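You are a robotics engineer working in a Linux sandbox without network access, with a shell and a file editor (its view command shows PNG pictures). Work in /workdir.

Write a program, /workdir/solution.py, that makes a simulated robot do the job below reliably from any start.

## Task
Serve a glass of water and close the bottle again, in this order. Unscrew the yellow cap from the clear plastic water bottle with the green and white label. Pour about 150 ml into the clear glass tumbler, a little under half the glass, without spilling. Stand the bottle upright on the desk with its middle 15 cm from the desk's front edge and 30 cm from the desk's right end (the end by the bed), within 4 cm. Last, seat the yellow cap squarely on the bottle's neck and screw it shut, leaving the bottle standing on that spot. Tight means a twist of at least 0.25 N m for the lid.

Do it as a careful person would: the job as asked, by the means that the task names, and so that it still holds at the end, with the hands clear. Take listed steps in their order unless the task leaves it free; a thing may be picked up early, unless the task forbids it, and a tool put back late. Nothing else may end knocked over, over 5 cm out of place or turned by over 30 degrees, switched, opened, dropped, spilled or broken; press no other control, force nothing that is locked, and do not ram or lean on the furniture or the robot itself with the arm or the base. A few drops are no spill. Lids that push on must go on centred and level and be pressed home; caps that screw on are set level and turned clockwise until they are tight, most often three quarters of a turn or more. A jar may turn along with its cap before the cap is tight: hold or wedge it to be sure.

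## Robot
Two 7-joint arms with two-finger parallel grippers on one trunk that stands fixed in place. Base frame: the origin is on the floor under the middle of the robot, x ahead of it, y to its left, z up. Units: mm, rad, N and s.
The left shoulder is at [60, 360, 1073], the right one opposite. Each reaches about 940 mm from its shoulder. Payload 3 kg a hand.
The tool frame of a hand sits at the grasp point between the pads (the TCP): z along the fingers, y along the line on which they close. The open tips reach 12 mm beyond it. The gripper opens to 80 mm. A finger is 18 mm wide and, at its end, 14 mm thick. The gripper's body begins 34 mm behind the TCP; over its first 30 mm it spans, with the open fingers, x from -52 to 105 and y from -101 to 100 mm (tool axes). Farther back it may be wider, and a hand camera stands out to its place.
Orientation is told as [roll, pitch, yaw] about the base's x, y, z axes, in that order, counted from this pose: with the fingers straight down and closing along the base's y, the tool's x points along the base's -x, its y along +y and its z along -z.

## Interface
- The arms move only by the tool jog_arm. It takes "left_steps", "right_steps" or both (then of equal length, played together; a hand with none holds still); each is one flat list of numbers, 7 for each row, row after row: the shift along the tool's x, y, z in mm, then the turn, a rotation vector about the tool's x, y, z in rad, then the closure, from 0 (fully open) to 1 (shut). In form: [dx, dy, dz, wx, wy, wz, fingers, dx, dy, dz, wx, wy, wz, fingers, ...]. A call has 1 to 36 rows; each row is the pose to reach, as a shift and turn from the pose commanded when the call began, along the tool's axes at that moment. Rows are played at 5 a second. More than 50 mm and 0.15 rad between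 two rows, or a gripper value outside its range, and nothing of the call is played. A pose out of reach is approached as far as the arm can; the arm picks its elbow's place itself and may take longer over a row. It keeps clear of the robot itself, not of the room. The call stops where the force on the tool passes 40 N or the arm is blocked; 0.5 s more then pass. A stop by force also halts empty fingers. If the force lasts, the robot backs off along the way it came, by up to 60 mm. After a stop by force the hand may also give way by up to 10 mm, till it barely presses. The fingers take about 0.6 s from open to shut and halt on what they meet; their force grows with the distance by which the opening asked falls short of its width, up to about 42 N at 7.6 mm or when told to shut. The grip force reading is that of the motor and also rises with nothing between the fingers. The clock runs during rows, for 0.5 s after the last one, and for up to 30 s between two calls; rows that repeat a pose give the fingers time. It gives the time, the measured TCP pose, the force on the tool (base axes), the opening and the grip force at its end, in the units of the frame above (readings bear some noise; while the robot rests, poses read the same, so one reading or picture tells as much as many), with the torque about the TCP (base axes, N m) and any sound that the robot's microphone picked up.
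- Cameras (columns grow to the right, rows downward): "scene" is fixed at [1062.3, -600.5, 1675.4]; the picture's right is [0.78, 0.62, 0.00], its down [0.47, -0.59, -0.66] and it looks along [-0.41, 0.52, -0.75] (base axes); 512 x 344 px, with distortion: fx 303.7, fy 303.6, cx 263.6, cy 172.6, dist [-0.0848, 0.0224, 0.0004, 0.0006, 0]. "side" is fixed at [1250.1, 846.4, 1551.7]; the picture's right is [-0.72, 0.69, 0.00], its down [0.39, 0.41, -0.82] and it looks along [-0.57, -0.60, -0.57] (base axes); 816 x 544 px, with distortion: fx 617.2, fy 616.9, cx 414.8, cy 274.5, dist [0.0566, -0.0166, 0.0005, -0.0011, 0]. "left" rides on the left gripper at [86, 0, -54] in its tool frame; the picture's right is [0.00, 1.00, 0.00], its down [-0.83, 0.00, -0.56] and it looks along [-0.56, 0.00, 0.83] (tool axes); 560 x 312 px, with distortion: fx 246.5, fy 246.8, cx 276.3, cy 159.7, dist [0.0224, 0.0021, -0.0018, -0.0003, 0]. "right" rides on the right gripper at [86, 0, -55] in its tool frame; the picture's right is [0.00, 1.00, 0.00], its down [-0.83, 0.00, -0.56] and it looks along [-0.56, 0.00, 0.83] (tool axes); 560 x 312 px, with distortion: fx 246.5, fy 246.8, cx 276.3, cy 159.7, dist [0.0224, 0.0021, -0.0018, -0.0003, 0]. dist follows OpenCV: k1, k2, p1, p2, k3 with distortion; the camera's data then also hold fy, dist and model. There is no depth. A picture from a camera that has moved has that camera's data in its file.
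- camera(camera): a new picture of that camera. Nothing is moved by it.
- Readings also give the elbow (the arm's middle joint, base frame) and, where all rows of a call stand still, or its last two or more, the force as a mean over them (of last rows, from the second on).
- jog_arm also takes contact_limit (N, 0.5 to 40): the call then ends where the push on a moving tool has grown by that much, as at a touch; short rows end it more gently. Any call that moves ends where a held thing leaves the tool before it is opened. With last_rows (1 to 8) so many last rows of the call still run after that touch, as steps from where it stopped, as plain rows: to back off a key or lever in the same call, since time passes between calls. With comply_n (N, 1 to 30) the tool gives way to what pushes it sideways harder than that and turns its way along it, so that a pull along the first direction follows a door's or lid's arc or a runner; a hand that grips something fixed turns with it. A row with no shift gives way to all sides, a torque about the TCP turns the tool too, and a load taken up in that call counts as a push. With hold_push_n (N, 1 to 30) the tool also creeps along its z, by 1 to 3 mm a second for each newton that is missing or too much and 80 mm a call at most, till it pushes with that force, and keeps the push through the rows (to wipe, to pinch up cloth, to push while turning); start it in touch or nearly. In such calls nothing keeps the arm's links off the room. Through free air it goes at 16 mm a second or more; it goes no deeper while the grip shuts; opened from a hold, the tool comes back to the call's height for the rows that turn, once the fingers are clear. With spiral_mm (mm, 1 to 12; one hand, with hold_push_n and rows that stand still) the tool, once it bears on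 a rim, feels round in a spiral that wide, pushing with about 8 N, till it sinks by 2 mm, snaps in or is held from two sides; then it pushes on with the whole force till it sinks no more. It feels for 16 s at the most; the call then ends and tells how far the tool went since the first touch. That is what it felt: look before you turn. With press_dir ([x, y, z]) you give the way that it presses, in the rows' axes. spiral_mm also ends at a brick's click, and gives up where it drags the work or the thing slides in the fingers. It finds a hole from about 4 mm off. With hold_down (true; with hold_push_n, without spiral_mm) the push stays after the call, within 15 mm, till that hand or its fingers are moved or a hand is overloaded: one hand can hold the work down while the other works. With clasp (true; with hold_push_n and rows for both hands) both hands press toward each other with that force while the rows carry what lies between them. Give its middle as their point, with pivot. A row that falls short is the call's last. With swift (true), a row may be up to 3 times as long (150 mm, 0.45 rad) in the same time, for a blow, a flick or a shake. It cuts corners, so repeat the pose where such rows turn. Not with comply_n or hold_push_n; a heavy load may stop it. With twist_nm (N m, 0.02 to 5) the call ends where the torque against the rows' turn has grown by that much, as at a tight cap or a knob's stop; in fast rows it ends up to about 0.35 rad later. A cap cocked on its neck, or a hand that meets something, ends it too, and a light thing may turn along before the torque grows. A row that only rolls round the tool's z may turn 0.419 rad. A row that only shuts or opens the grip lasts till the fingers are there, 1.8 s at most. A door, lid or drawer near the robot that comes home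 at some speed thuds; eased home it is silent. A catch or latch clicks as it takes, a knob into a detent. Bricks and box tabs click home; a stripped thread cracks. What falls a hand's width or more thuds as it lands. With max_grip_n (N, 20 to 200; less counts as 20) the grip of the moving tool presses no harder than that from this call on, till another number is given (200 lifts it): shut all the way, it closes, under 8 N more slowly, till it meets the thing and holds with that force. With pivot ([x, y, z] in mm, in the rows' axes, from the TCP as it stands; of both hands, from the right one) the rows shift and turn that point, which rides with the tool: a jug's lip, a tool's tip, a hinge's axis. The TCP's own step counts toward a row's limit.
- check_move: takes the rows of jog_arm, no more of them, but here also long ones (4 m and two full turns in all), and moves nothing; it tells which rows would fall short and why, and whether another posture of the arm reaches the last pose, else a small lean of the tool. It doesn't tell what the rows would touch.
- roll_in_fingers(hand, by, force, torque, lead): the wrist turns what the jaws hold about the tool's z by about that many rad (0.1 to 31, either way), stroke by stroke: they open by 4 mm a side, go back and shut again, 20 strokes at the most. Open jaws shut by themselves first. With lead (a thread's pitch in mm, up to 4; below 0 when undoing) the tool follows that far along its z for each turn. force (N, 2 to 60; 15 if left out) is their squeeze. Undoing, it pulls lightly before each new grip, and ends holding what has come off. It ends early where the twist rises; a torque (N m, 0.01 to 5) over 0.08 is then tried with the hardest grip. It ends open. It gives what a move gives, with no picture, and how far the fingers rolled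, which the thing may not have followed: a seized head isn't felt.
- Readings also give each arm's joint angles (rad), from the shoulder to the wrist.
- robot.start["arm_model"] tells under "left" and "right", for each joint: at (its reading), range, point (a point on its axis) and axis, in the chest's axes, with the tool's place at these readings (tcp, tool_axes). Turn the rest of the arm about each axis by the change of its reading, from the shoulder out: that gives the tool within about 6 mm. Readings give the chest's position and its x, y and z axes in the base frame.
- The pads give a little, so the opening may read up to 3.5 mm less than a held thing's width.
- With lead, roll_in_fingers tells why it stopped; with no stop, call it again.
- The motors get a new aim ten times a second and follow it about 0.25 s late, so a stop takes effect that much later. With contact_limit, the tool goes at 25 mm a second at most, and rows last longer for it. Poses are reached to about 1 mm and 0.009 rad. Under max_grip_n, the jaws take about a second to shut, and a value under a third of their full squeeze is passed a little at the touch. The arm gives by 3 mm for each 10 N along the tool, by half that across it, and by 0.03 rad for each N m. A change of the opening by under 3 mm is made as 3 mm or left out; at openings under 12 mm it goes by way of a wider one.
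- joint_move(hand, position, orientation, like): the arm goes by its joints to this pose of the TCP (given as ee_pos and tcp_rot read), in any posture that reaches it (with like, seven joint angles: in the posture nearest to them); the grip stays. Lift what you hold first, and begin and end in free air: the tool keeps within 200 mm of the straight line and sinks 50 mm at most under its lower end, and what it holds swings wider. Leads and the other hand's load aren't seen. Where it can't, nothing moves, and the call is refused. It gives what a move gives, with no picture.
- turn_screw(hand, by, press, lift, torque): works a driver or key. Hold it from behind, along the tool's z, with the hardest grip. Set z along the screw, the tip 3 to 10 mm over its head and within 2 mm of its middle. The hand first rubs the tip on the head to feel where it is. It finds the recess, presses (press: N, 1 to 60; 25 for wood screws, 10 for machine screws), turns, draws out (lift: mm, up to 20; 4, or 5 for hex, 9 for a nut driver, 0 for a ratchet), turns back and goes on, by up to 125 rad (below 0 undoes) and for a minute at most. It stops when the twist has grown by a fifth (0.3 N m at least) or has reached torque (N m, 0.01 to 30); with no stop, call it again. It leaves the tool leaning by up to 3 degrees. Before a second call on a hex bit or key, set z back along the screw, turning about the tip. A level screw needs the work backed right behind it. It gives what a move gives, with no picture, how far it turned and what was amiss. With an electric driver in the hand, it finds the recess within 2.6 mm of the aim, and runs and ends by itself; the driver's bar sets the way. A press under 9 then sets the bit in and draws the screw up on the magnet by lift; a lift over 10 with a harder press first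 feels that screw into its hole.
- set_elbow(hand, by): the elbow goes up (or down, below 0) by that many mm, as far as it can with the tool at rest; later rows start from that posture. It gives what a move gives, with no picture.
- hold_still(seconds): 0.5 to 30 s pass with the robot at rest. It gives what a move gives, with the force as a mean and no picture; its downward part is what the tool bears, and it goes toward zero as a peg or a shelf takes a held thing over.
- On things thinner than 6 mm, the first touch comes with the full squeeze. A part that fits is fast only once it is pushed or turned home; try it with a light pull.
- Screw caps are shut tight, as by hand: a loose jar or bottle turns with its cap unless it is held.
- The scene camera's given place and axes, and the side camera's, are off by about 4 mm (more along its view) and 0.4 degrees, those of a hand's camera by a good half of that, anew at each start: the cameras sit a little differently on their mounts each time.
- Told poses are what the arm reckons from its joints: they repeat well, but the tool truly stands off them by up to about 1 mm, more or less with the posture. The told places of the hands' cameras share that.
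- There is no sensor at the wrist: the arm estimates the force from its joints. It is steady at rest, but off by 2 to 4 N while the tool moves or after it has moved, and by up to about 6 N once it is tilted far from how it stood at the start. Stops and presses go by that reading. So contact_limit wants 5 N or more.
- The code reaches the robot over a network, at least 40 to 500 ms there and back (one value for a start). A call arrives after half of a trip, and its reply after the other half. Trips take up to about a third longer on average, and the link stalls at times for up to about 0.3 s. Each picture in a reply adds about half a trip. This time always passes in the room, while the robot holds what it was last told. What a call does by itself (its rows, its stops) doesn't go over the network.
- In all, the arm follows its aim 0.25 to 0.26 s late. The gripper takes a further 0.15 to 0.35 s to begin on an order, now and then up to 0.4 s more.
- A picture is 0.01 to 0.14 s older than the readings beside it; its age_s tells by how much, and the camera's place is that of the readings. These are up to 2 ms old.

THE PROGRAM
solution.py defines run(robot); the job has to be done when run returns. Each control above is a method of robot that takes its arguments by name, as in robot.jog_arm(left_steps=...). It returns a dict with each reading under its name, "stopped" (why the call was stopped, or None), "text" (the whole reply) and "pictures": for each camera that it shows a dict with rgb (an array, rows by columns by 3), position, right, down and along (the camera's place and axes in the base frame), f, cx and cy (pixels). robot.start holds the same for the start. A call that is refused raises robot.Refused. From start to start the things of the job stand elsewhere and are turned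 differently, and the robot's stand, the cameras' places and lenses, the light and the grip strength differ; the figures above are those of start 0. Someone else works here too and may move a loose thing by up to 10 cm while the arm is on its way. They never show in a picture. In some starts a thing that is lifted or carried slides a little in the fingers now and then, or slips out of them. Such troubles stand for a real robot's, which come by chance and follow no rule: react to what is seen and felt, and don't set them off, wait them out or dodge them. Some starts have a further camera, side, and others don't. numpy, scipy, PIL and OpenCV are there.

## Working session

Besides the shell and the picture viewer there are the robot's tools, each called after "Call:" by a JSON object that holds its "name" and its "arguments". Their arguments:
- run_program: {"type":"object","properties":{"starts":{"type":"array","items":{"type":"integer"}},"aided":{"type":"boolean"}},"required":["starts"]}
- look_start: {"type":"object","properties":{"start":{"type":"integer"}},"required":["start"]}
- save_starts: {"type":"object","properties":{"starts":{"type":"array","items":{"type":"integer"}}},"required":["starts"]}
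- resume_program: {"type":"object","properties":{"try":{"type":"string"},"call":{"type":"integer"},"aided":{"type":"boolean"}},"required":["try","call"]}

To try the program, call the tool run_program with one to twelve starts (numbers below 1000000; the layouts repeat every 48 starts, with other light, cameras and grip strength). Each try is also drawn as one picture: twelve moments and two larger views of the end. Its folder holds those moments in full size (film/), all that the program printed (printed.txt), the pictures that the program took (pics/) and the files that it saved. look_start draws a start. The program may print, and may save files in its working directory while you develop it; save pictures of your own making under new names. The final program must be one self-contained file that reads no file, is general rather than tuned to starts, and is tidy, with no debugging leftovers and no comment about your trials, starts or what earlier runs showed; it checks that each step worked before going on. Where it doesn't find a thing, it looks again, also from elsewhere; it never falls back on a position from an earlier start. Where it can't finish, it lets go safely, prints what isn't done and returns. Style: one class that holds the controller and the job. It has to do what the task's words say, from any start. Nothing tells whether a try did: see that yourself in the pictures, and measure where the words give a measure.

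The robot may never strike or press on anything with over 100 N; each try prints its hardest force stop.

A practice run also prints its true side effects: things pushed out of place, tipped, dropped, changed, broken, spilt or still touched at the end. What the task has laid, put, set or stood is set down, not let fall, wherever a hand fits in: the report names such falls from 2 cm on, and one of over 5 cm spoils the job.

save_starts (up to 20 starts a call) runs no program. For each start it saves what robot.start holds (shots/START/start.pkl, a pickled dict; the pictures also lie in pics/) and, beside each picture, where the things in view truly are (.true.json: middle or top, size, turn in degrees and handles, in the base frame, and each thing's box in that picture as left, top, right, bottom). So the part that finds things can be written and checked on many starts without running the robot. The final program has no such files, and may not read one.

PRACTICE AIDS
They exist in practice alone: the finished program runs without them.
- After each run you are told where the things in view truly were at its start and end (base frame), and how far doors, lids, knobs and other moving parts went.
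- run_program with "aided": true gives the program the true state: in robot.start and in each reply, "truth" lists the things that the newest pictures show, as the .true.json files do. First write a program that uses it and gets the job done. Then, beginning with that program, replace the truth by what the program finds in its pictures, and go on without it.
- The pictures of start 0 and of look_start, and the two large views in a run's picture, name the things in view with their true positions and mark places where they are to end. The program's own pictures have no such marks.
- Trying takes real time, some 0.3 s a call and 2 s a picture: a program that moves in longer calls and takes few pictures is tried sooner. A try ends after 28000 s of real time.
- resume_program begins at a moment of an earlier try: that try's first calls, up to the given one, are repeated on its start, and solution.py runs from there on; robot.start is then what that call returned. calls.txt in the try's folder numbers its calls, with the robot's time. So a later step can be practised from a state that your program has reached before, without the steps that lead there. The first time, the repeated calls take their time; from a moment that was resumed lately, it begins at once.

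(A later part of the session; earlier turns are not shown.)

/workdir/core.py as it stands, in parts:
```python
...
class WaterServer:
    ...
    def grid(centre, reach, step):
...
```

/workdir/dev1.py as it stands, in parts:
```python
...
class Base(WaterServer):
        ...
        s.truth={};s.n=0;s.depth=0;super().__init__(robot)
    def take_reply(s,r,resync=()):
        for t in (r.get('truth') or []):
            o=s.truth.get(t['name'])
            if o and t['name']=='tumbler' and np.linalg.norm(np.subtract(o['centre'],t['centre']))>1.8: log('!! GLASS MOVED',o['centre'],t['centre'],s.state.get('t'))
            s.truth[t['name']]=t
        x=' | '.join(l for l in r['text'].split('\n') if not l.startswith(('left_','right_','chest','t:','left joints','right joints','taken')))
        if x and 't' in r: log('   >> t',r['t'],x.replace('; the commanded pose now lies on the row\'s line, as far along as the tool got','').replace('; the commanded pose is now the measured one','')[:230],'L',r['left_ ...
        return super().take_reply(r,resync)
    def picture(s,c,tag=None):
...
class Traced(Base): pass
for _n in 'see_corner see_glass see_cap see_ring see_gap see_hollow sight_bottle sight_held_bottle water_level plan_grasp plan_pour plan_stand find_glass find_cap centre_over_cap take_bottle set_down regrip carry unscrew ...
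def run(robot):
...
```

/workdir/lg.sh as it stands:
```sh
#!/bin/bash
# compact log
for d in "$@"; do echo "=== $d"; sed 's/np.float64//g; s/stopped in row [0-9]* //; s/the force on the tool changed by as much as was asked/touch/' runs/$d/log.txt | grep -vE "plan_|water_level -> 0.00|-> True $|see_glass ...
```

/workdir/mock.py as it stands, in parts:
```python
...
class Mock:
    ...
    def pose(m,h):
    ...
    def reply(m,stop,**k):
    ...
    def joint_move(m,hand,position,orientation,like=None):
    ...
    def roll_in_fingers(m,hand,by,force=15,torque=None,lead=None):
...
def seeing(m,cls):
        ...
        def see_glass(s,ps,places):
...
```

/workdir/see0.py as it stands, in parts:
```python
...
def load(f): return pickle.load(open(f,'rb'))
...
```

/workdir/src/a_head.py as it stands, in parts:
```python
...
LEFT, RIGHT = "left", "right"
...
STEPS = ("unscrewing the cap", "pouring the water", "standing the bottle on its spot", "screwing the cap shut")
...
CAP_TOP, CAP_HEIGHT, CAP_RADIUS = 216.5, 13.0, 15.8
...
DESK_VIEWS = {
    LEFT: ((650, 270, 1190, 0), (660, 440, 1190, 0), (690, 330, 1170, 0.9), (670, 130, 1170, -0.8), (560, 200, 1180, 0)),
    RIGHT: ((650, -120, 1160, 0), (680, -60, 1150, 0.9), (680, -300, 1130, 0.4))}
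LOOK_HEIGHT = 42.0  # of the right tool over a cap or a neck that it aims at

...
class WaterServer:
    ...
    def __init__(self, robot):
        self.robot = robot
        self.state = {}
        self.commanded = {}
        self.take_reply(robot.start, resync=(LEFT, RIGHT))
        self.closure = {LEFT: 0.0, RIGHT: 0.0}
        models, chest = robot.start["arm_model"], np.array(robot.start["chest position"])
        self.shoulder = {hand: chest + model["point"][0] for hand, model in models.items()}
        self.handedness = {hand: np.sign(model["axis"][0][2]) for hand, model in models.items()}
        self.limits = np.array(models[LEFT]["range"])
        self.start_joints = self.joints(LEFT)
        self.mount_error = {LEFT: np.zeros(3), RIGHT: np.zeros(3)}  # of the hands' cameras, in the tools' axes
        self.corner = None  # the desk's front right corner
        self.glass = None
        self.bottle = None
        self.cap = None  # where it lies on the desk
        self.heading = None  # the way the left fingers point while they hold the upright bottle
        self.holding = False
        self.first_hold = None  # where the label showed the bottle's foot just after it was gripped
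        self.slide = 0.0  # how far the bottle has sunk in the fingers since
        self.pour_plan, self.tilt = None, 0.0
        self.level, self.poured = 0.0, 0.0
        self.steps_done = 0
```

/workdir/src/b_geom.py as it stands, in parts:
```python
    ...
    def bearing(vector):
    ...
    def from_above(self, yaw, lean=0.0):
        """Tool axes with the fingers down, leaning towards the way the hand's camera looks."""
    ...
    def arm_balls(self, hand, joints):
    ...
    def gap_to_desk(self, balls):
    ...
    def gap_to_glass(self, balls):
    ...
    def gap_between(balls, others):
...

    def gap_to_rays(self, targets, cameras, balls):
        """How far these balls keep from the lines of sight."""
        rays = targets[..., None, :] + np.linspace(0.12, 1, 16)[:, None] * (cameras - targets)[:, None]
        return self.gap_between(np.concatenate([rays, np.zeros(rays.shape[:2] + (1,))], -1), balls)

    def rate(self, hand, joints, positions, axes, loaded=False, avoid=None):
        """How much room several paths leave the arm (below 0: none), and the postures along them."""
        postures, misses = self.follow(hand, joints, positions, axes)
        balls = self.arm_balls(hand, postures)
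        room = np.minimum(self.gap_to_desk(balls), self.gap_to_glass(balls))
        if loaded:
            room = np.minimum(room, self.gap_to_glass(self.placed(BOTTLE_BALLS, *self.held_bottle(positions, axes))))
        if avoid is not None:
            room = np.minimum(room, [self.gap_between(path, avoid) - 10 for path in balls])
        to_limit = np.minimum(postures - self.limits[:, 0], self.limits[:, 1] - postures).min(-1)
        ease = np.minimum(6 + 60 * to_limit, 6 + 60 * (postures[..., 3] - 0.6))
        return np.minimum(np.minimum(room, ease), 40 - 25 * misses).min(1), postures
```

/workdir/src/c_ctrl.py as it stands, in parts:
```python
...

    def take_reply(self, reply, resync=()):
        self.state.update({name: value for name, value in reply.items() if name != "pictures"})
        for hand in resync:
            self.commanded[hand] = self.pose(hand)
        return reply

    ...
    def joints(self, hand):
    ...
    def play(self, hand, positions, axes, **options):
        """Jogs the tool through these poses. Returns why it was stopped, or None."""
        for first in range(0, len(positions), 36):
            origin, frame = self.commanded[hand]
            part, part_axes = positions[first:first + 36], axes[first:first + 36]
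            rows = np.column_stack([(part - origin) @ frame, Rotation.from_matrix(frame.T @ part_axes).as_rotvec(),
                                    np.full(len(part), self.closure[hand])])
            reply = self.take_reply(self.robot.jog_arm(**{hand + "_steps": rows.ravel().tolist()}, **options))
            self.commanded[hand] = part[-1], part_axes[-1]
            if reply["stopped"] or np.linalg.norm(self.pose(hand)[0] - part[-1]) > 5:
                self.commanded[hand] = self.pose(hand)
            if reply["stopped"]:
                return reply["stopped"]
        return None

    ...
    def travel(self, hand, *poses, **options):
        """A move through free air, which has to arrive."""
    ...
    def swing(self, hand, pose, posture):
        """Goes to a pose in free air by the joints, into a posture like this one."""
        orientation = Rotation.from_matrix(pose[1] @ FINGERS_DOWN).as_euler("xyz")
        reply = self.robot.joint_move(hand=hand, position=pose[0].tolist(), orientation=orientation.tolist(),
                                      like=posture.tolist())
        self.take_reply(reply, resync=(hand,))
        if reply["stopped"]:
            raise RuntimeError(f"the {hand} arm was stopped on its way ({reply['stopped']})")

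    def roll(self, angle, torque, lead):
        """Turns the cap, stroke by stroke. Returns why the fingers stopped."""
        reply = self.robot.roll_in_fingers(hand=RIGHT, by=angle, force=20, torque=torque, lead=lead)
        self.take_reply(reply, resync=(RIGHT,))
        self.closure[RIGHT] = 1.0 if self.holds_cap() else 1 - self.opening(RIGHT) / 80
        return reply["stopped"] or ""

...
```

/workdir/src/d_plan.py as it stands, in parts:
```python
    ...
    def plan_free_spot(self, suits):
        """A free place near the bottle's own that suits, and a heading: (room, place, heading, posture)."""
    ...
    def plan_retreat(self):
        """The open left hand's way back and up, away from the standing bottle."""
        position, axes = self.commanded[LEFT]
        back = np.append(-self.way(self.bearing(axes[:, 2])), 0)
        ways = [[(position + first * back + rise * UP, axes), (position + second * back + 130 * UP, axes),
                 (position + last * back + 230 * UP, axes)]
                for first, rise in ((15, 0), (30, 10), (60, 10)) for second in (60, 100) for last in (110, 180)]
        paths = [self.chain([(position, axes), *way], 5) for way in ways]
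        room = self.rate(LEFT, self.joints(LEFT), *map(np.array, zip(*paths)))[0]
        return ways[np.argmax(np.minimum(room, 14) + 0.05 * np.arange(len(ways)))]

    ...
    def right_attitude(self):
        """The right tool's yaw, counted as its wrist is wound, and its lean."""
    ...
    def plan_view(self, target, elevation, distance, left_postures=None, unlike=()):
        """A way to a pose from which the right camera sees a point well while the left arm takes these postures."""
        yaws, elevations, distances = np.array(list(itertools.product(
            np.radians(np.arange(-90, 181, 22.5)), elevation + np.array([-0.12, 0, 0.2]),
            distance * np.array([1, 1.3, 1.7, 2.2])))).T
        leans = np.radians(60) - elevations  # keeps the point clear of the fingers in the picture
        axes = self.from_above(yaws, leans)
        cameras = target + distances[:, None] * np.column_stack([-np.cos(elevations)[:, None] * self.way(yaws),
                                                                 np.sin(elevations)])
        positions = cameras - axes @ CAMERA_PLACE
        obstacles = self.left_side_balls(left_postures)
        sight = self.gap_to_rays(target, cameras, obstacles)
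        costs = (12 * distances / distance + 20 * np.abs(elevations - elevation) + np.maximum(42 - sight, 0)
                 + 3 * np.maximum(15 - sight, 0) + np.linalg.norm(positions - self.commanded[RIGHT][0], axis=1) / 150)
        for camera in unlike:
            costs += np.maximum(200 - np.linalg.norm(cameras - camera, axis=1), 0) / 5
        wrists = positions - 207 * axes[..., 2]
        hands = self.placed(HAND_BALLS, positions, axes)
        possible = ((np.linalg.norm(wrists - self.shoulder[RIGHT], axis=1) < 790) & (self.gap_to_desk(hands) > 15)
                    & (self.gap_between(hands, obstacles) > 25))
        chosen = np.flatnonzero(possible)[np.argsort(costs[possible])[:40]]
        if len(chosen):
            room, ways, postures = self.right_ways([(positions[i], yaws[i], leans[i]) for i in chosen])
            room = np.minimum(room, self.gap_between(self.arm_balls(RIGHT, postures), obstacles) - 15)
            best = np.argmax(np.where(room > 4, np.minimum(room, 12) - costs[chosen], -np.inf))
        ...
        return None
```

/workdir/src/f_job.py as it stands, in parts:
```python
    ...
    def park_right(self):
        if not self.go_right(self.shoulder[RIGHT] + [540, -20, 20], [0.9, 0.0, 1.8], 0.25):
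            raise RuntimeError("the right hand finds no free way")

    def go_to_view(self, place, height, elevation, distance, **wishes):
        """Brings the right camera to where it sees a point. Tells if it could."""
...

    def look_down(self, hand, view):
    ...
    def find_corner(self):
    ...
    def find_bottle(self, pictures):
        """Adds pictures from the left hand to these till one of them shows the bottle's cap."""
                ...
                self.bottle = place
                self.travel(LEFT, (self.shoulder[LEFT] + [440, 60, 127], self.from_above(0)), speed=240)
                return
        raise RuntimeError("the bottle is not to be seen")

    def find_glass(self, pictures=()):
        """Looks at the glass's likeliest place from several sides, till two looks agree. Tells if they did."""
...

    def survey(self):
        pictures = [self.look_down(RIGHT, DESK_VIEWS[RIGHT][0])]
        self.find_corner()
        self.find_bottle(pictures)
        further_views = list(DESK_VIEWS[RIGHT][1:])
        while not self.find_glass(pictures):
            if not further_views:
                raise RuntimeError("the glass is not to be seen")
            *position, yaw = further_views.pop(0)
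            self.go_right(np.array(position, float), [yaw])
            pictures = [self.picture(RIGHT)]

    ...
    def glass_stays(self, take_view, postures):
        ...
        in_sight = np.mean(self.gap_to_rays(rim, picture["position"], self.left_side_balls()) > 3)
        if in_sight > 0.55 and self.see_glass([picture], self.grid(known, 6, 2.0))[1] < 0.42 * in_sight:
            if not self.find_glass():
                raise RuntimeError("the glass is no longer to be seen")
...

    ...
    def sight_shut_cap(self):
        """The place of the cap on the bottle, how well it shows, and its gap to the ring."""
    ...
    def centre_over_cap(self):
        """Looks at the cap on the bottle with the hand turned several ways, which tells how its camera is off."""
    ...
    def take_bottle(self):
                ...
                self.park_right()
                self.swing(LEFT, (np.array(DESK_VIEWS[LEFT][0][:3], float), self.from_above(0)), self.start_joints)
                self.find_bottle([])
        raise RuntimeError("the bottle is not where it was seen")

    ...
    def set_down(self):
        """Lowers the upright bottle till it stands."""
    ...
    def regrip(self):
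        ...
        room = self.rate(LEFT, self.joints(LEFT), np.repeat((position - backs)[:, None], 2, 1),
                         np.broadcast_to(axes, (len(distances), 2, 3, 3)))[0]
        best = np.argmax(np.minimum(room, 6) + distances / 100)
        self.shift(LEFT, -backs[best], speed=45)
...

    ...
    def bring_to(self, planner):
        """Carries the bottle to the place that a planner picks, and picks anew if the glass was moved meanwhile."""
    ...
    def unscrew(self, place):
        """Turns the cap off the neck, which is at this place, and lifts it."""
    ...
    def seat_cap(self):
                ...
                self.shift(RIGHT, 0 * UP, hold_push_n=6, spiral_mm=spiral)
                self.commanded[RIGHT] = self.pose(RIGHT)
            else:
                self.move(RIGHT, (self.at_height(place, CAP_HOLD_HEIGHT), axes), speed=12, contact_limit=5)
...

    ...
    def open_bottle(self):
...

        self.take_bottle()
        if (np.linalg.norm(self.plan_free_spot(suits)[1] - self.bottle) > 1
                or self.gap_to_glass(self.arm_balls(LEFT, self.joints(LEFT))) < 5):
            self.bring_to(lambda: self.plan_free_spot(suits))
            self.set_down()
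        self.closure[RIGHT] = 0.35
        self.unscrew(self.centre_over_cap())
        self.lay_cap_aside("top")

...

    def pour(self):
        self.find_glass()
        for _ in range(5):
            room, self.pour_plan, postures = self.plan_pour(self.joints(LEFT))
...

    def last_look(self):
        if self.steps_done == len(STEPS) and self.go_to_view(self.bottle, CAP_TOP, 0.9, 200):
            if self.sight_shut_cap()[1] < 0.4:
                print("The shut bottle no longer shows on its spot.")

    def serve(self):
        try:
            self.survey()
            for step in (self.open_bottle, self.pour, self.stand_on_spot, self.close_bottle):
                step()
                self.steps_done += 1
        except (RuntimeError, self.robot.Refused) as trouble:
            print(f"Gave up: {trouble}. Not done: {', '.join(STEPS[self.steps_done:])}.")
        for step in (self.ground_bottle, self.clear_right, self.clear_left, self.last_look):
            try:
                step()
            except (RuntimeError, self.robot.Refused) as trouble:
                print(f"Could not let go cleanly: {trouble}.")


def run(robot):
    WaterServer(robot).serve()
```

```bash
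cd /workdir && ./lg.sh 017_start2 | tail -42; cat runs/017_start2/printed.txt | tail; tail -32 runs/017_start2/calls.txt | cut -c1-150
```

```text
>> t 122.7 fingers rolled: -9.006 | strokes: 6 | stopped: it has come off its thread and is still held L [674.0, 73.5, 912.9] 56.9 R [675.6, 71.9, 1003.0] 31.2
#15 see_gap -> 12.37 true [675.0, 72.0, 1023.0] 0
lay_cap_aside t=126.1 top
put_cap_down t=126.1 [ 751.4 -359.8]
>> t 133.3 (right hand): touch L [673.9, 73.5, 912.9] 56.9 R [751.2, -359.1, 792.6] 30.8
#16 see_cap -> ([ 752.1 -359.2], 0.50) true [751.0, -359.0, 786.0] 0
carry t=144.8 [722.2 -31.5] -0.88
#20 sight_held_bottle -> ([6.9 0.6 3. ], 0.84) open 56.9 true [-2.5  0.3 -0. ] 0
#24 sight_held_bottle -> ([ 7.  -2.6  1.9], 0.71) open 56.9 true [-2.5 -0.1 -1. ] 60
#35 water_level -> 19.50 tilt 80.1 poured 0
#36 water_level -> 23.50 tilt 80.9 poured 35
#37 water_level -> 27.50 tilt 82.2 poured 46
#38 water_level -> 32.50 tilt 83.3 poured 60
#39 water_level -> 38.50 tilt 84.4 poured 81
#40 water_level -> 44.50 tilt 85.5 poured 97
#41 water_level -> 49.50 tilt 86.4 poured 120
#42 water_level -> 53.50 tilt 86.5 poured 137
#42 meter -> None poured 148 level 53.5 143
#43 sight_held_bottle -> ([7.  1.6 2.3], 0.82) open 56.9 true [-3.1  1.  -1.2] 1
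#43 pour -> None poured 148 level 53.5 143
carry t=211.1 [ 771.4 -179.8] -1.12
#44 sight_held_bottle -> ([ 7.  -0.4  2.5], 0.85) open 56.9 true [-2.9  0.1 -1. ] 1
regrip t=224.7
#45 sight_bottle -> True true [773.0, -179.0, 886.0] 0 own [ 771.8 -180.8]
#46 sight_bottle -> True true [773.0, -179.0, 886.0] 0 own [ 772.7 -181.9]
#47 sight_held_bottle -> ([ 5.3 -1.1  4.7], 0.83) open 57.3 true [-2.3  0.4  2.6] 0
#48 see_cap -> ([ 752.2 -358.8], 0.96) true [751.0, -359.0, 786.0] 0
#49 see_ring -> ([ 772.2 -178.8], 0.67) true [771.0, -179.0, 887.0] 0 lid [773.0, -182.0, 1020.0]
#50 see_ring -> ([ 771.8 -178.6], 0.69) true [771.0, -179.0, 887.0] 0 lid [772.0, -179.0, 1012.0]
>> t 262.2 stops so far: 1, the hardest at 40 N | (left hand): the force on the tool passed its limit at 40 N (the readings are from after the stop) L [770.6, -177.4, 909
#51 see_gap -> 3.90 true [772.0, -179.0, 994.0] 0
>> t 290.9 stops so far: 1, the hardest at 40 N | fingers rolled: 4.538 | strokes: 4 | stopped: the twist at the wrist rose to the torque asked for L [770.6, -177.5, 909.
>> t 292.4 stops so far: 1, the hardest at 40 N L [770.6, -177.5, 909.6] 56.9 R [772.8, -179.1, 997.8] 55.8
>> t 293.8 stops so far: 1, the hardest at 40 N L [770.6, -177.5, 909.6] 56.9 R [772.5, -178.9, 1032.3] 55.8
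#52 see_cap -> ([ 772.  -179.4], 0.80) true [772.0, -179.0, 991.0] 1
#52 see_gap -> 0.07 true [772.0, -179.0, 991.0] 1
>> t 298.4 stops so far: 1, the hardest at 40 N L [770.7, -177.4, 909.6] 56.9 R [599.5, -379.2, 1094.0] 55.8
>> t 300.0 stops so far: 1, the hardest at 40 N L [770.8, -177.7, 910.1] 80.0 R [599.6, -379.2, 1093.8] 55.8
>> t 304.9 stops so far: 1, the hardest at 40 N L [691.5, -15.4, 1140.0] 80.0 R [599.6, -379.7, 1093.8] 55.8
>> t 307.0 stops so far: 1, the hardest at 40 N L [691.6, -15.4, 1140.1] 80.0 R [689.1, -265.0, 1221.4] 55.8
#53 see_cap -> ([ 773.  -180.4], 0.76) true [771.0, -181.0, 990.0] 0
#53 see_gap -> 0.41 true [771.0, -181.0, 990.0] 0
end 4 148 53.5
119 227.8 s jog_arm
120 230.1 s jog_arm
121 232.3 s jog_arm
122 233.5 s jog_arm
123 233.8 s camera
124 235.7 s jog_arm
125 236.0 s camera
126 237.4 s jog_arm
127 240.4 s jog_arm
128 240.8 s camera
129 245.2 s jog_arm
130 245.5 s camera
131 247.0 s jog_arm
132 248.6 s jog_arm
133 250.8 s jog_arm
134 252.6 s jog_arm
135 256.3 s jog_arm
136 256.6 s camera
137 258.1 s jog_arm
138 258.4 s camera
139 259.6 s jog_arm
140 262.2 s jog_arm
141 262.5 s camera
142 290.9 s roll_in_fingers
143 292.4 s jog_arm
144 293.8 s jog_arm
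145 294.1 s camera
146 298.4 s jog_arm
147 300.0 s jog_arm
148 304.9 s jog_arm
149 307.0 s jog_arm
150 307.3 s camera
```

```bash
cd /workdir && cat > t11.py <<'E'
import pickle,glob,numpy as np,sys
np.set_printoptions(precision=2,suppress=True,linewidth=200)
for f in sorted(glob.glob(f'runs/{sys.argv[1]}/*.pkl'))[int(sys.argv[2]):]:
    st=pickle.load(open(f,'rb'))['st'];print(f.split('/')[-1][:22].ljust(22),st['t'],st['left_ee_pos'],st['left_contact_force'],np.array(st['left_joint angles']),'R',st['right_contact_force'])
E
python3 t11.py 017_start2 42; python3 t11.py 017_start8 48;  python3 t11.py 016_start15 50
```

```text
043_sight_held_bottle_ 211.1 [720.5, -29.6, 935.7] [0.8, 2.9, -1.8] [ 0.32  0.66  0.17  1.75  2.53  0.75 -2.84] R [0.1, -1.0, 0.6]
044_sight_held_bottle_ 224.7 [770.3, -176.8, 936.5] [-0.1, 1.4, 0.2] [ 0.52  1.07  0.15  1.04  2.09  0.58 -2.4 ] R [0.9, -0.7, 0.7]
045_sight_bottle_left. 233.5 [745.7, -126.5, 909.8] [1.1, 2.5, 2.9] [ 0.42  0.94  0.18  1.34  2.17  0.7  -2.56] R [0.7, -0.1, 0.7]
046_sight_bottle_left. 235.7 [763.4, -163.6, 910.1] [1.0, 3.6, 2.6] [ 0.48  1.06  0.16  1.11  2.11  0.62 -2.46] R [0.3, 0.5, 1.2]
047_sight_held_bottle_ 240.4 [770.9, -177.7, 909.9] [2.0, 2.6, 4.4] [ 0.52  1.13  0.15  1.    2.08  0.59 -2.4 ] R [-0.2, 0.1, 1.1]
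048_sight_cap_right.pk 245.2 [770.6, -177.6, 909.9] [2.5, 3.0, 4.9] [ 0.52  1.13  0.15  1.    2.08  0.59 -2.4 ] R [0.2, -0.1, -0.2]
049_seat_cap_right.pkl 256.3 [770.3, -177.3, 909.8] [2.5, 2.6, 4.7] [ 0.52  1.13  0.15  1.    2.08  0.59 -2.4 ] R [0.8, -0.7, -0.1]
050_seat_cap_right.pkl 258.1 [770.3, -177.4, 909.8] [2.2, 2.7, 4.5] [ 0.52  1.13  0.15  1.    2.08  0.59 -2.4 ] R [1.1, -0.4, 1.7]
051_seat_cap_right.pkl 262.2 [770.6, -177.4, 909.6] [3.3, 2.6, 5.1] [ 0.52  1.13  0.15  1.    2.08  0.59 -2.4 ] R [-0.9, -0.3, -1.9]
052_sight_shut_cap_rig 293.8 [770.6, -177.5, 909.6] [0.2, 3.9, 3.8] [ 0.52  1.13  0.15  1.    2.08  0.59 -2.4 ] R [-0.1, 0.7, -0.1]
053_sight_shut_cap_rig 307.0 [691.6, -15.4, 1140.1] [-0.1, 3.0, 3.2] [ 0.27  0.28  0.19  1.85  1.98  0.72 -2.26] R [0.1, -0.6, 0.4]
049_sight_bottle_left. 186.1 [795.7, -191.9, 912.4] [2.6, 4.3, 1.2] [ 0.55  1.32  0.17  0.67  1.85  0.51 -2.17] R [-0.2, 1.0, 0.7]
050_sight_held_bottle_ 190.2 [799.9, -198.9, 912.3] [3.3, 3.1, 2.3] [ 0.6   1.49  0.08  0.4   1.78  0.5  -1.97] R [-0.2, 1.5, 0.7]
051_sight_cap_right.pk 193.3 [799.7, -199.4, 912.3] [3.6, 2.6, 1.4] [ 0.6   1.49  0.09  0.4   1.78  0.5  -1.98] R [-0.1, 1.2, -1.8]
052_sight_cap_right.pk 206.0 [799.9, -198.9, 912.1] [4.1, 2.9, 0.7] [ 0.6   1.49  0.09  0.39  1.78  0.5  -1.98] R [0.3, -0.5, -1.4]
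053_sight_cap_right.pk 208.4 [799.9, -198.8, 912.0] [4.0, 2.9, 1.3] [ 0.6   1.49  0.09  0.39  1.78  0.5  -1.98] R [0.4, 0.1, -1.1]
054_sight_cap_right.pk 212.5 [799.7, -199.0, 912.0] [3.6, 2.8, 1.4] [ 0.6   1.49  0.1   0.4   1.77  0.5  -1.98] R [-0.1, 1.0, 0.3]
055_seat_cap_right.pkl 221.6 [799.9, -198.9, 912.0] [3.6, 3.3, 0.6] [ 0.6   1.49  0.1   0.4   1.78  0.5  -1.98] R [0.6, -0.5, -1.5]
056_seat_cap_right.pkl 222.9 [799.8, -198.8, 912.0] [3.2, 4.9, 1.1] [ 0.6   1.48  0.1   0.41  1.77  0.5  -1.98] R [0.1, -0.6, 0.0]
057_seat_cap_right.pkl 226.7 [799.6, -199.1, 911.9] [3.4, 4.3, 0.8] [ 0.59  1.48  0.11  0.42  1.77  0.5  -1.99] R [0.4, 0.9, 1.4]
058_sight_shut_cap_rig 270.2 [799.6, -199.1, 911.6] [3.0, 2.6, 1.0] [ 0.59  1.48  0.11  0.42  1.77  0.5  -1.99] R [-0.2, 0.2, -1.9]
059_sight_shut_cap_rig 280.6 [720.8, -36.1, 1141.2] [2.8, 2.2, 0.7] [ 0.15  0.4   0.37  1.69  1.89  0.63 -2.23] R [-0.8, 0.5, -1.1]
051_sight_held_bottle_ 204.6 [796.3, -129.2, 935.9] [1.4, -2.1, -6.0] [ 0.46  1.04  0.13  1.09  2.11  0.6  -2.4 ] R [1.2, -1.5, 1.6]
052_sight_bottle_left. 211.8 [769.0, -80.9, 915.2] [0.7, -2.3, -4.1] [ 0.37  0.91  0.15  1.38  2.19  0.72 -2.56] R [1.0, -1.1, 1.5]
053_sight_bottle_left. 213.4 [787.3, -118.2, 915.0] [2.3, -1.9, -2.6] [ 0.43  1.03  0.14  1.17  2.15  0.64 -2.47] R [1.3, -1.6, 1.7]
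054_sight_held_bottle_ 217.3 [795.5, -129.2, 915.2] [0.7, -0.5, -3.5] [ 0.46  1.08  0.13  1.07  2.12  0.61 -2.42] R [1.8, -0.5, 1.6]
055_sight_cap_right.pk 222.7 [794.9, -129.0, 914.9] [0.1, -2.2, -3.0] [ 0.46  1.08  0.13  1.08  2.12  0.61 -2.42] R [1.1, -0.3, 0.4]
056_seat_cap_right.pkl 231.8 [795.4, -128.9, 914.9] [0.7, -2.2, -2.0] [ 0.45  1.08  0.14  1.07  2.12  0.61 -2.42] R [0.5, -1.1, 1.2]
057_seat_cap_right.pkl 232.9 [795.4, -129.0, 914.9] [0.7, -2.1, -2.0] [ 0.46  1.08  0.14  1.07  2.12  0.61 -2.42] R [0.9, -0.1, 2.2]
058_seat_cap_right.pkl 236.6 [795.3, -128.9, 914.6] [0.6, -1.8, -2.2] [ 0.46  1.08  0.13  1.07  2.12  0.61 -2.42] R [1.4, 0.9, 1.5]
059_sight_shut_cap_rig 267.3 [795.2, -129.1, 914.5] [0.3, -3.6, -3.1] [ 0.46  1.08  0.14  1.08  2.12  0.61 -2.43] R [2.5, -1.0, 0.4]
060_sight_shut_cap_rig 279.1 [708.8, 29.1, 1144.5] [-0.7, -0.9, -1.8] [ 0.23  0.26  0.15  1.87  1.98  0.73 -2.25] R [0.7, -1.2, 1.6]
```

```bash
cd /workdir && grep -n -A8 "regrip t=" runs/017_start2/log.txt | cut -c1-260; grep -n -A4 "set_down t=" runs/016_start15/log.txt | cut -c1-260; grep -n -A3 "set_down t=" runs/017_start2/log.txt | head -5 | cut -c1-260; python3 t11.py 017_start2 6 | head -14; python3 t11.py 016_start15 6 | head -20
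```

```text
92:  regrip t=224.7
93-    set_down t=224.7
94-    #45 sight_bottle -> True true [773.0, -179.0, 886.0] 0 own [ 771.8 -180.8]
95-    #46 sight_bottle -> True true [773.0, -179.0, 886.0] 0 own [ 772.7 -181.9]
96-    #47 sight_held_bottle -> ([ 5.3 -1.1  4.7], 0.83) open 57.3 true [-2.3  0.4  2.6] 0
97-close_bottle t=240.4
98-  pick_cap t=240.4 (0.00)
99-    #48 see_cap -> ([ 752.2 -358.8], 0.96) true [751.0, -359.0, 786.0] 0
100-  #48 pick_cap -> True 
32:set_down t=51.5
33-   >> t 54.0 stopped in row 9 (left hand): the force on the tool changed by as much as was asked L [726.8, 16.2, 911.2] 57.3 R [650.1, 11.5, 1265.1] 80.0
34-centre_over_cap t=54.0
35-  #14 see_cap -> ([726.5  12.7], 0.50) true [728.0, 13.0, 990.0] 0
36-  #14 see_gap -> 0.70 true [728.0, 13.0, 990.0] 0
--
104:    set_down t=204.6
105-    #52 sight_bottle -> True true [797.0, -134.0, 886.0] 0 own [ 797.1 -133.9]
106-    #53 sight_bottle -> True true [797.0, -134.0, 886.0] 0 own [ 797.8 -133.1]
107-    #54 sight_held_bottle -> ([ 4.9  0.5 -2.9], 0.95) open 56.7 true [ 0.9 -0.9 -2.7] 0
108-close_bottle t=217.3
30:set_down t=57.6
31-   >> t 60.7 stopped in row 9 (left hand): the force on the tool changed by as much as was asked L [674.2, 74.3, 911.8] 58.9 R [741.3, -9.2, 1019.5] 80.0
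32-centre_over_cap t=60.7
33-  #13 see_cap -> ([674.9  72.4], 0.77) true [674.0, 73.0, 990.0] 0
--
007_sight_bottle_left. 32.1 [567.4, 351.3, 921.3] [0.3, 2.3, 1.5] [-0.16  0.21 -0.11  2.58  2.1   1.26 -2.82] R [0.0, -1.2, 0.0]
008_sight_bottle_left. 34.9 [616.0, 307.3, 911.0] [1.2, 3.8, 1.4] [-0.09  0.31 -0.04  2.45  2.23  1.19 -2.83] R [-0.6, -0.8, 0.5]
009_sight_bottle_left. 37.0 [646.1, 283.0, 911.3] [1.5, 1.8, 1.5] [-0.05  0.36 -0.01  2.36  2.28  1.13 -2.82] R [-0.2, -1.3, 0.8]
010_sight_held_bottle_ 41.6 [655.1, 275.7, 911.7] [0.1, 2.4, 2.4] [-0.04  0.38 -0.    2.33  2.3   1.12 -2.82] R [0.2, 0.0, 0.1]
011_glass_stays_right. 44.4 [655.1, 275.7, 911.7] [0.8, 2.7, 2.1] [-0.04  0.38 -0.    2.33  2.3   1.12 -2.82] R [0.6, -0.4, 0.7]
012_sight_held_bottle_ 57.6 [673.7, 73.8, 930.4] [1.3, 2.9, -2.3] [ 0.18  0.47  0.14  2.09  2.39  0.93 -2.81] R [0.5, -1.0, 0.6]
013_sight_shut_cap_rig 63.6 [673.5, 74.6, 911.6] [1.7, 3.5, -0.6] [ 0.18  0.51  0.14  2.08  2.39  0.95 -2.83] R [1.1, -0.2, 0.1]
014_sight_shut_cap_rig 67.8 [673.6, 74.7, 911.6] [1.8, 3.7, -0.3] [ 0.18  0.51  0.14  2.08  2.39  0.95 -2.83] R [0.0, -0.7, 0.8]
015_unscrew_right.pkl  126.1 [673.9, 73.5, 913.0] [-0.8, 3.3, -0.7] [ 0.18  0.51  0.13  2.08  2.41  0.96 -2.84] R [-0.3, -0.5, 0.5]
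016_sight_cap_right.pk 136.2 [674.0, 73.4, 912.8] [0.0, 4.1, 0.1] [ 0.18  0.51  0.13  2.08  2.41  0.96 -2.84] R [0.2, 0.1, -0.5]
017_find_glass_right.p 140.5 [673.8, 73.3, 913.0] [-0.3, 4.6, 0.2] [ 0.18  0.51  0.13  2.08  2.41  0.96 -2.84] R [-0.3, 0.4, 1.7]
018_find_glass_right.p 144.8 [674.0, 73.5, 912.9] [-0.5, 4.9, -0.2] [ 0.19  0.51  0.13  2.08  2.41  0.96 -2.84] R [1.1, 0.0, -0.1]
019_glass_stays_right. 149.3 [673.9, 73.5, 913.0] [-0.7, 5.0, 0.2] [ 0.19  0.51  0.13  2.08  2.41  0.96 -2.84] R [0.0, -0.1, 1.6]
020_sight_held_bottle_ 156.7 [719.7, -28.8, 933.5] [1.4, 2.2, -1.0] [ 0.32  0.66  0.17  1.76  2.53  0.75 -2.84] R [0.2, -0.8, 1.2]
007_glass_stays_right. 23.2 [500.5, 419.4, 1200.5] [1.2, -0.1, -1.9] [-0.06 -0.37 -0.06  2.12 -0.02  1.38 -0.11] R [0.3, 0.1, 0.9]
008_sight_bottle_left. 29.8 [646.1, 348.1, 921.2] [1.0, -0.8, -3.8] [-0.13  0.35 -0.07  2.35  2.15  1.18 -2.75] R [1.2, 0.2, 0.7]
009_sight_bottle_left. 31.8 [690.4, 309.9, 911.2] [0.7, -2.5, -2.8] [-0.07  0.45 -0.03  2.21  2.23  1.11 -2.75] R [1.0, -0.1, 2.5]
010_sight_bottle_left. 33.3 [722.2, 284.1, 911.6] [0.0, -1.4, -2.4] [-0.04  0.5  -0.01  2.1   2.27  1.05 -2.73] R [2.0, 0.0, 2.9]
011_sight_held_bottle_ 37.4 [734.0, 274.0, 911.2] [-1.1, -0.7, -2.1] [-0.02  0.53  0.    2.06  2.29  1.03 -2.73] R [2.0, 0.0, 2.9]
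012_glass_stays_right. 39.4 [733.7, 273.7, 911.2] [-1.1, -1.0, -2.5] [-0.02  0.53  0.    2.06  2.29  1.03 -2.73] R [1.5, 0.5, 1.6]
013_sight_held_bottle_ 51.5 [726.4, 16.3, 930.3] [1.1, -1.3, -8.5] [ 0.25  0.64  0.15  1.81  2.34  0.82 -2.72] R [1.4, 0.8, 2.5]
014_sight_shut_cap_rig 56.8 [726.5, 16.0, 911.1] [0.5, -2.2, -6.6] [ 0.26  0.68  0.14  1.8   2.35  0.84 -2.75] R [1.0, -0.8, 0.4]
015_sight_shut_cap_rig 60.3 [727.0, 16.3, 911.1] [-0.6, -2.3, -6.9] [ 0.26  0.68  0.14  1.8   2.35  0.84 -2.75] R [0.1, -0.8, 1.3]
016_sight_shut_cap_rig 63.9 [726.8, 16.2, 911.3] [-0.6, -2.6, -8.7] [ 0.26  0.67  0.14  1.8   2.35  0.84 -2.74] R [2.4, -0.2, 2.5]
017_unscrew_right.pkl  112.8 [726.5, 16.8, 913.3] [-1.4, -0.6, -10.6] [ 0.26  0.67  0.14  1.8   2.34  0.84 -2.73] R [1.5, -0.8, -0.2]
018_sight_cap_right.pk 121.8 [726.6, 16.8, 913.3] [-0.9, -0.4, -10.8] [ 0.26  0.67  0.14  1.8   2.34  0.84 -2.73] R [-0.2, -0.4, 0.4]
019_find_glass_right.p 125.3 [726.5, 16.8, 913.3] [-1.0, -1.7, -10.0] [ 0.26  0.67  0.14  1.8   2.34  0.84 -2.73] R [1.6, -1.2, 0.6]
020_find_glass_right.p 127.9 [726.5, 16.9, 913.4] [-1.2, -1.2, -10.0] [ 0.26  0.67  0.14  1.8   2.34  0.84 -2.73] R [3.3, -0.7, 1.6]
021_find_glass_right.p 131.1 [726.6, 16.7, 913.3] [-1.0, -1.3, -9.1] [ 0.26  0.67  0.14  1.8   2.34  0.84 -2.73] R [1.4, 0.6, 3.2]
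022_glass_stays_right. 134.4 [726.4, 17.2, 913.4] [-1.9, -0.8, -8.3] [ 0.26  0.67  0.14  1.8   2.34  0.84 -2.73] R [1.1, -1.1, 0.9]
023_find_glass_right.p 135.9 [726.5, 17.0, 913.4] [-1.8, -1.0, -8.3] [ 0.26  0.67  0.14  1.8   2.34  0.84 -2.73] R [1.3, -1.3, 1.0]
024_find_glass_right.p 138.6 [726.5, 16.7, 913.5] [-1.5, -1.2, -8.2] [ 0.26  0.67  0.14  1.8   2.34  0.84 -2.73] R [1.0, -0.1, 1.1]
025_find_glass_right.p 141.4 [726.6, 16.6, 913.4] [0.4, -1.5, -7.8] [ 0.26  0.67  0.14  1.8   2.34  0.84 -2.73] R [1.0, -0.6, 2.4]
026_sight_held_bottle_ 153.8 [805.1, 181.7, 934.0] [-1.5, -0.8, -7.5] [ 0.12  0.66  0.03  1.75  2.34  0.84 -2.65] R [1.6, 0.3, 1.2]
```

```bash
cd /workdir && python3 - <<'E'
import pickle,glob,numpy as np
from scipy.spatial.transform import Rotation as R
F=np.diag([-1.,1,-1])
for d in sorted(glob.glob('runs/016_start*'))+['runs/017_start2','runs/017_start3','runs/017_start8']:
    o=[];l=[]
    for f in sorted(glob.glob(d+'/*.pkl')):
        st=pickle.load(open(f,'rb'))['st']
        if 'shut_cap' in f or 'seat' in f or 'unscrew' in f:
            A=R.from_euler('xyz',st['right_tcp_rot']).as_matrix()@F;o.append(int(1000*np.linalg.norm(A[:2,2])))
        if 'sight_bottle' in f:
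            A=R.from_euler('xyz',st['left_tcp_rot']).as_matrix()@F;l.append((int(1000*(np.arcsin(-A[2,2])-.14)),int(1000*A[2,1])))
    print(d[5:],o[:-1],l)
E
```

```text
016_start0 [2, 2, 5, 6, 7, 6, 5] [(0, 0), (2, 0), (4, 0), (-2, -2), (-2, -1)]
016_start1 [4, 3, 4, 4, 4, 4, 5, 8] [(-2, 1), (2, 1), (2, 1), (8, -1), (6, -1)]
016_start10 [7, 8, 8, 2, 2, 2, 1] [(0, 0), (4, 1), (6, 1), (4, 0), (4, 0)]
016_start15 [1, 2, 2, 7, 3, 3, 3, 7] [(1, -1), (2, 0), (4, 0), (-2, -4), (0, -4)]
017_start2 [1, 4, 7, 4, 4, 9, 11] [(2, 0), (4, -1), (4, -2), (2, 2), (2, 2)]
017_start3 [5, 7, 16, 6, 4, 4, 9, 3] [(0, 0), (0, 0), (0, 0), (2, 2), (2, 2), (-4, 3), (4, 0)]
017_start8 [1, 2, 7, 0, 3, 3, 3, 3] [(-2, 0), (0, 0), (0, 0), (2, -2), (6, -2)]
```

```bash
cd /workdir && cp -r src src_bak_0600 && python3 - <<'E'
import re
def sub(f,a,b,n=1):
    s=open(f).read();assert s.count(a)>=1,(f,a);assert n==0 or s.count(a)==n,(f,a,s.count(a));open(f,'w').write(s.replace(a,b))
A,B,C,D,F='src/a_head.py','src/b_geom.py','src/c_ctrl.py','src/d_plan.py','src/f_job.py'
sub(A,"""        self.commanded = {}
        self.take_reply(robot.start, resync=(LEFT, RIGHT))
""","""        self.take_reply(robot.start)
""")
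sub(C,"""    def take_reply(self, reply, resync=()):
        self.state.update({name: value for name, value in reply.items() if name != "pictures"})
        for hand in resync:
            self.commanded[hand] = self.pose(hand)
""","""    def take_reply(self, reply):
        self.state.update({name: value for name, value in reply.items() if name != "pictures"})
""")
sub(C,"""            self.commanded[hand] = part[-1], part_axes[-1]
            if reply["stopped"] or np.linalg.norm(self.pose(hand)[0] - part[-1]) > 5:
                self.commanded[hand] = self.pose(hand)
""","")
sub(C,"""        reply = self.robot.joint_move(hand=hand, position=pose[0].tolist(), orientation=orientation.tolist(),
                                      like=posture.tolist())
        self.take_reply(reply, resync=(hand,))
""","""        reply = self.take_reply(self.robot.joint_move(hand=hand, position=pose[0].tolist(),
                                                      orientation=orientation.tolist(), like=posture.tolist()))
""")
sub(C,"""        reply = self.robot.roll_in_fingers(hand=RIGHT, by=angle, force=20, torque=torque, lead=lead)
        self.take_reply(reply, resync=(RIGHT,))
""","""        reply = self.take_reply(self.robot.roll_in_fingers(hand=RIGHT, by=angle, force=20, torque=torque, lead=lead))
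""")
sub(F,"""                self.commanded[RIGHT] = self.pose(RIGHT)
""","")
for f in (C,D,F):
    s=open(f).read();s=re.sub(r'self\.commanded\[(\w+)\]',r'self.pose(\1)',s);open(f,'w').write(s)
sub(F,"place, axes = self.bottle, self.pose(RIGHT)[1]","place, axes = self.bottle, self.from_above(self.right_attitude()[0])")
sub(B,'''    def gap_to_rays(''','''    def gap_to_arm(self, balls, others):
        """The gap between the two arms' balls, less an allowance for how roughly the larger ones fit."""
        swell = [1, 1, 1, 1.25]
        return self.gap_between(balls * swell, others * swell) - 5

    def gap_to_rays(''')
sub(B,"""            room = np.minimum(room, [self.gap_between(path, avoid) - 10 for path in balls])
""","""            too_near = np.maximum(6 - self.gap_to_arm(self.arm_balls(hand, np.atleast_2d(joints)), avoid), 0)
            room = np.minimum(room, np.array([self.gap_to_arm(path, avoid) for path in balls]) + too_near[:, None])
""")
sub(B,'''        """How much room several paths leave the arm (below 0: none), and the postures along them."""
''','''        """How much room several paths leave the arm (below 0: none), and the postures along them.

        An arm that starts too near to the balls it is to avoid may stay as near.
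        """
''')
sub(D,"self.gap_between(self.arm_balls(RIGHT, postures), obstacles) - 15)","self.gap_to_arm(self.arm_balls(RIGHT, postures), obstacles) - 8)")
sub(D,"""        room = self.rate(LEFT, self.joints(LEFT), *map(np.array, zip(*paths)))[0]
        return ways""","""        room = self.rate(LEFT, self.joints(LEFT), *map(np.array, zip(*paths)),
                         avoid=self.arm_balls(RIGHT, self.joints(RIGHT)))[0]
        return ways""")
sub(F,"""                         np.broadcast_to(axes, (len(distances), 2, 3, 3)))[0]
""","""                         np.broadcast_to(axes, (len(distances), 2, 3, 3)),
                         avoid=self.arm_balls(RIGHT, self.joints(RIGHT)))[0]
""")
sub(F,"""    def pour(self):
        self.find_glass()
""","""    def pour(self):
""")
sub(F,"""        if in_sight > 0.55 and self.see_glass([picture], self.grid(known, 6, 2.0))[1] < 0.42 * in_sight:
""","""        here, nearby = (self.see_glass([picture], self.grid(known, reach, 2.0))[1] for reach in (6, 110))
        if nearby > max(here + 0.15, 0.55) or (in_sight > 0.55 and here < 0.27 * in_sight):
""")
sub(F,"""    def survey(self):
        pictures = [self.look_down(RIGHT, DESK_VIEWS[RIGHT][0])]
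        self.find_corner()
        self.find_bottle(pictures)
        further_views = list(DESK_VIEWS[RIGHT][1:])
        while not self.find_glass(pictures):
""","""    def survey(self):
        \"\"\"Finds the desk's corner and the bottle while that is shut, and the glass while that is empty.\"\"\"
        pictures, further_views = [], list(DESK_VIEWS[RIGHT][1:])
        if self.heading is not None:
            self.raise_left()
        if self.cap is None:
            pictures.append(self.look_down(RIGHT, DESK_VIEWS[RIGHT][0]))
            self.find_corner()
            self.find_bottle(pictures)
        while not (self.poured or self.find_glass(pictures)):
""")
sub(F,"""                self.travel(LEFT, (self.shoulder[LEFT] + [440, 60, 127], self.from_above(0)), speed=240)
""","""                self.travel(LEFT, (self.shoulder[LEFT] + LEFT_REST, self.from_above(0)), speed=240)
""")
sub(F,"""    def go_to_view(""","""    def raise_left(self):
        self.swing(LEFT, (self.shoulder[LEFT] + LEFT_REST, self.from_above(0)), self.start_joints)

    def go_to_view(""")
sub(F,"""                self.swing(LEFT, (np.array(DESK_VIEWS[LEFT][0][:3], float), self.from_above(0)), self.start_joints)
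""","""                self.raise_left()
""")
sub(F,"self.shoulder[RIGHT] + [540, -20, 20]","self.shoulder[RIGHT] + RIGHT_REST")
sub(A,"""LOOK_HEIGHT = 42.0""","""LEFT_REST, RIGHT_REST = (440, 60, 127), (540, -20, 20)  # from the shoulders
LOOK_HEIGHT = 42.0""")
sub(F,"""        self.take_bottle()
        if (np.linalg.norm(self.plan_free_spot(suits)[1] - self.bottle) > 1
                or self.gap_to_glass(self.arm_balls(LEFT, self.joints(LEFT))) < 5):
            self.bring_to(lambda: self.plan_free_spot(suits))
            self.set_down()
        self.closure[RIGHT] = 0.35
        self.unscrew(self.centre_over_cap())
""","""        if self.cap is None:
            if (np.linalg.norm(self.plan_free_spot(suits)[1] - self.bottle) > 1
                    or self.gap_to_glass(self.arm_balls(LEFT, self.joints(LEFT))) < 5):
                self.bring_to(lambda: self.plan_free_spot(suits))
                self.set_down()
            self.closure[RIGHT] = 0.35
            self.unscrew(self.centre_over_cap())
""")
s=open(F).read();i=s.index("    def last_look(self):");j=s.index("def run(robot):")
s=s[:i]+'''    def last_look(self):
        if self.go_to_view(self.bottle, CAP_TOP, 0.9, 200) and self.sight_shut_cap()[1] < 0.4:
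            print("The shut bottle no longer shows on its spot.")

    def work(self):
        self.survey()
        self.take_bottle()
        for step in (self.open_bottle, self.pour, self.stand_on_spot, self.close_bottle)[self.steps_done:]:
            step()
            self.steps_done += 1

    def attempt(self, *actions):
        """Does each of these, and tells what goes wrong."""
        for action in actions:
            try:
                action()
            except (RuntimeError, self.robot.Refused) as trouble:
                print(f"Trouble: {trouble}.")

    def serve(self):
        """Works and lets go. After a trouble it begins afresh with the step that it had come to."""
        for _ in range(3):
            self.attempt(self.work, self.ground_bottle, self.clear_right, self.clear_left)
            if self.steps_done == len(STEPS):
                self.attempt(self.last_look)
                return
        print(f"Not done: {', '.join(STEPS[self.steps_done:])}.")


'''+s[j:]
open(F,'w').write(s)
s=open('dev1.py').read().replace("def take_reply(s,r,resync=()):","def take_reply(s,r):").replace("super().take_reply(r,resync)","super().take_reply(r)").replace("clear_left clear_right","survey clear_left clear_right")
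open('dev1.py','w').write(s)
E
grep -n commanded src/*.py mock.py x*.py | head; python3 build.py dev1.py; ./mk.sh
```

```text
x2.py:7:        st=s.shift(RIGHT,0*UP,hold_push_n=push,spiral_mm=sp);s.commanded[RIGHT]=s.pose(RIGHT)
x4.py:7:        B=s.arm_balls(LEFT,s.joints(LEFT));p0,A0=s.commanded[RIGHT];n=0
31 FAIL Trouble: there is no way to carry the cap. Trouble: there is no way to carry the cap. Trouble: there is no way to carry the cap. Trouble: there is no way to carry the cap. Trouble: there is no way to carry the cap. Trouble: there is no way to carry the cap. Not done: unscrewing the cap, pouring the water, standing the bo
clean: 35
```

```bash
cd /workdir && head -40 /tmp/mock/log31.txt | cut -c1-170 | grep -v see_glass; cat > t12.py <<'E'
import sys,mock,numpy as np,io,contextlib
from mock import *
i=int(sys.argv[1]);m=Mock(i,{})
names=['hb']*28+['fing']*4+['cam','camarm','bump','h1','h2','h3']+['w1','w2','w3']+[f'f{i}' for i in range(8)]+[f'u{i}' for i in range(4)]+['bottle']*20
class Dbg(seeing(m,WaterServer)):
    def rate(s,hand,joints,P,A,loaded=False,avoid=None):
        r,post=super().rate(hand,joints,P,A,loaded,avoid)
        if sys._getframe(1).f_code.co_name==sys.argv[2]:
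            for k in np.argsort(-r)[:3]:
                B=s.arm_balls(hand,post[k]);D=np.linalg.norm(B[:,:,None,:3]-avoid[:,:3],axis=-1)-1.25*(B[:,:,None,3]+avoid[:,3])-5;a,b,c=np.unravel_index(D.argmin(),D.shape)
                print(r[k].round(1),'arm',D.min().round(1),'step',a,names[b],names[c],'desk',s.gap_to_desk(B).min().round(),'glass',s.gap_to_glass(B).min().round(),'yaw',np.round(s.bearing(A[k,[0,-1],:,1])-np.pi/2,2),post[k,-1].round(2))
        return r,post
Dbg(m).serve()
E
python3 t12.py 31 plan_cap_route | head -5
```

```text
survey t=0
  #0 see_corner -> ([ 628.3 -473.2], 0.90) 
  #0 see_cap -> ([721.3 -68.2], 0.20) true [np.float64(731.0), np.float64(329.0), np.float64(990.0)] 0
  #0 see_cap -> ([732.3 329.3], 0.85) true [np.float64(731.0), np.float64(329.0), np.float64(990.0)] 0
  find_glass t=9.3 ..
  #0 find_glass -> True 
take_bottle t=19.7
  #0 plan_grasp -> (31.49, -0.60, [-0.3 -0.3 -0.1  2.6  1.8  1.  -2.3], [-0.1  0.5  0.   2.1  2.3  1.  -2.7]) 
  #0 plan_pour -> (11.00, [-0.9  1.4  0. ], ..) 
  #0 plan_stand -> (23.07, [ 773.3 -178.2], -1.38, [ 0.5  1.2  0.2  0.9  1.7  0.8 -2.2]) 
  #0 plan_grasp -> (18.59, 0.41, [-0.9 -1.1  1.1  2.5 -1.8  0.  -3.6], [-2.  -0.9  2.1  2.  -2.3  0.5 -3. ]) 
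  #0 plan_pour -> (11.00, [-0.1  1.4  0. ], ..) 
  #0 plan_stand -> (21.33, [ 773.3 -178.2], -0.35, [-2.1 -1.3  2.4  0.9 -2.1  0.2 -3.4]) 
  #0 plan_grasp -> (31.49, -0.60, [-0.3 -0.3 -0.1  2.6  1.8  1.  -2.3], [-0.1  0.5  0.   2.1  2.3  1.  -2.7]) 
  #0 sight_bottle -> True true [np.float64(731.0), np.float64(329.0), np.float64(886.5)] 0 own [731.6 329.1]
  #0 sight_bottle -> True true [np.float64(731.0), np.float64(329.0), np.float64(886.5)] 0 own [731.1 329. ]
  #0 sight_bottle -> True true [np.float64(731.0), np.float64(329.0), np.float64(886.5)] 0 own [731.4 329.7]
  #0 sight_held_bottle -> ([ 6.1 -0.4  0. ], 0.80) open 58.0 true [ 0.1 -1.   0. ] 0
#0 plan_stand -> (21.31, [ 678.3 -208.2], -1.21, [ 0.5  0.9  0.3  1.4  2.2  0.6 -2.6]) 
#0 plan_stand -> (21.31, [ 678.3 -208.2], -1.21, [ 0.5  0.9  0.3  1.4  2.2  0.6 -2.6]) 
carry t=36.7 [ 678.3 -208.2] -1.21
  #0 sight_held_bottle -> ([ 6.1 -0.5 -0. ], 0.80) open 58.0 true [ 0.1 -1.  -0. ] 0
#0 carry -> True 
set_down t=70.8
   >> t 73.3 the force on the tool changed by as much as was asked L [677.0, -204.4, 908.9] 58.0 R [451.8, -109.0, 1158.7] 80.0
centre_over_cap t=73.3
  #0 see_cap -> ([ 674.7 -208. ], 0.85) true [np.float64(677.5349029757655), np.float64(-208.6274591092194), np.float64(986.883302148834)] 0
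  #0 see_gap -> 0.00 true [np.float64(677.5349029757655), np.float64(-208.6274591092194), np.float64(986.883302148834)] 0
  #0 see_cap -> ([ 678.7 -206.3], 0.85) true [np.float64(677.5349029757655), np.float64(-208.6274591092194), np.float64(986.883302148834)] 0
  #0 see_gap -> 0.00 true [np.float64(677.5349029757655), np.float64(-208.6274591092194), np.float64(986.883302148834)] 0
#0 centre_over_cap -> [ 677.7 -209.3] err {'left': array([ 0.  , -0.34,  0.  ]), 'right': array([-2.06,  2.5 ,  0.  ])}
-6.1 arm -6.1 step 26 f6 bottle desk 13.0 glass 188.0 yaw [-4.03 -3.68] [ 0.12  0.85 -0.17  1.51  0.17  0.8  -2.71]
-6.2 arm -6.2 step 26 f6 bottle desk 13.0 glass 188.0 yaw [-4.03 -3.68] [ 0.12  0.85 -0.17  1.51  0.18  0.8  -2.72]
-6.3 arm -6.3 step 26 f6 bottle desk 13.0 glass 188.0 yaw [-4.03 -3.68] [ 0.12  0.85 -0.17  1.51  0.18  0.8  -2.72]
Trouble: there is no way to carry the cap.
-5.0 arm -5.0 step 26 f6 bottle desk 13.0 glass 188.0 yaw [-4.03 -3.68] [ 0.12  0.85 -0.17  1.51  0.17  0.8  -2.71]
```

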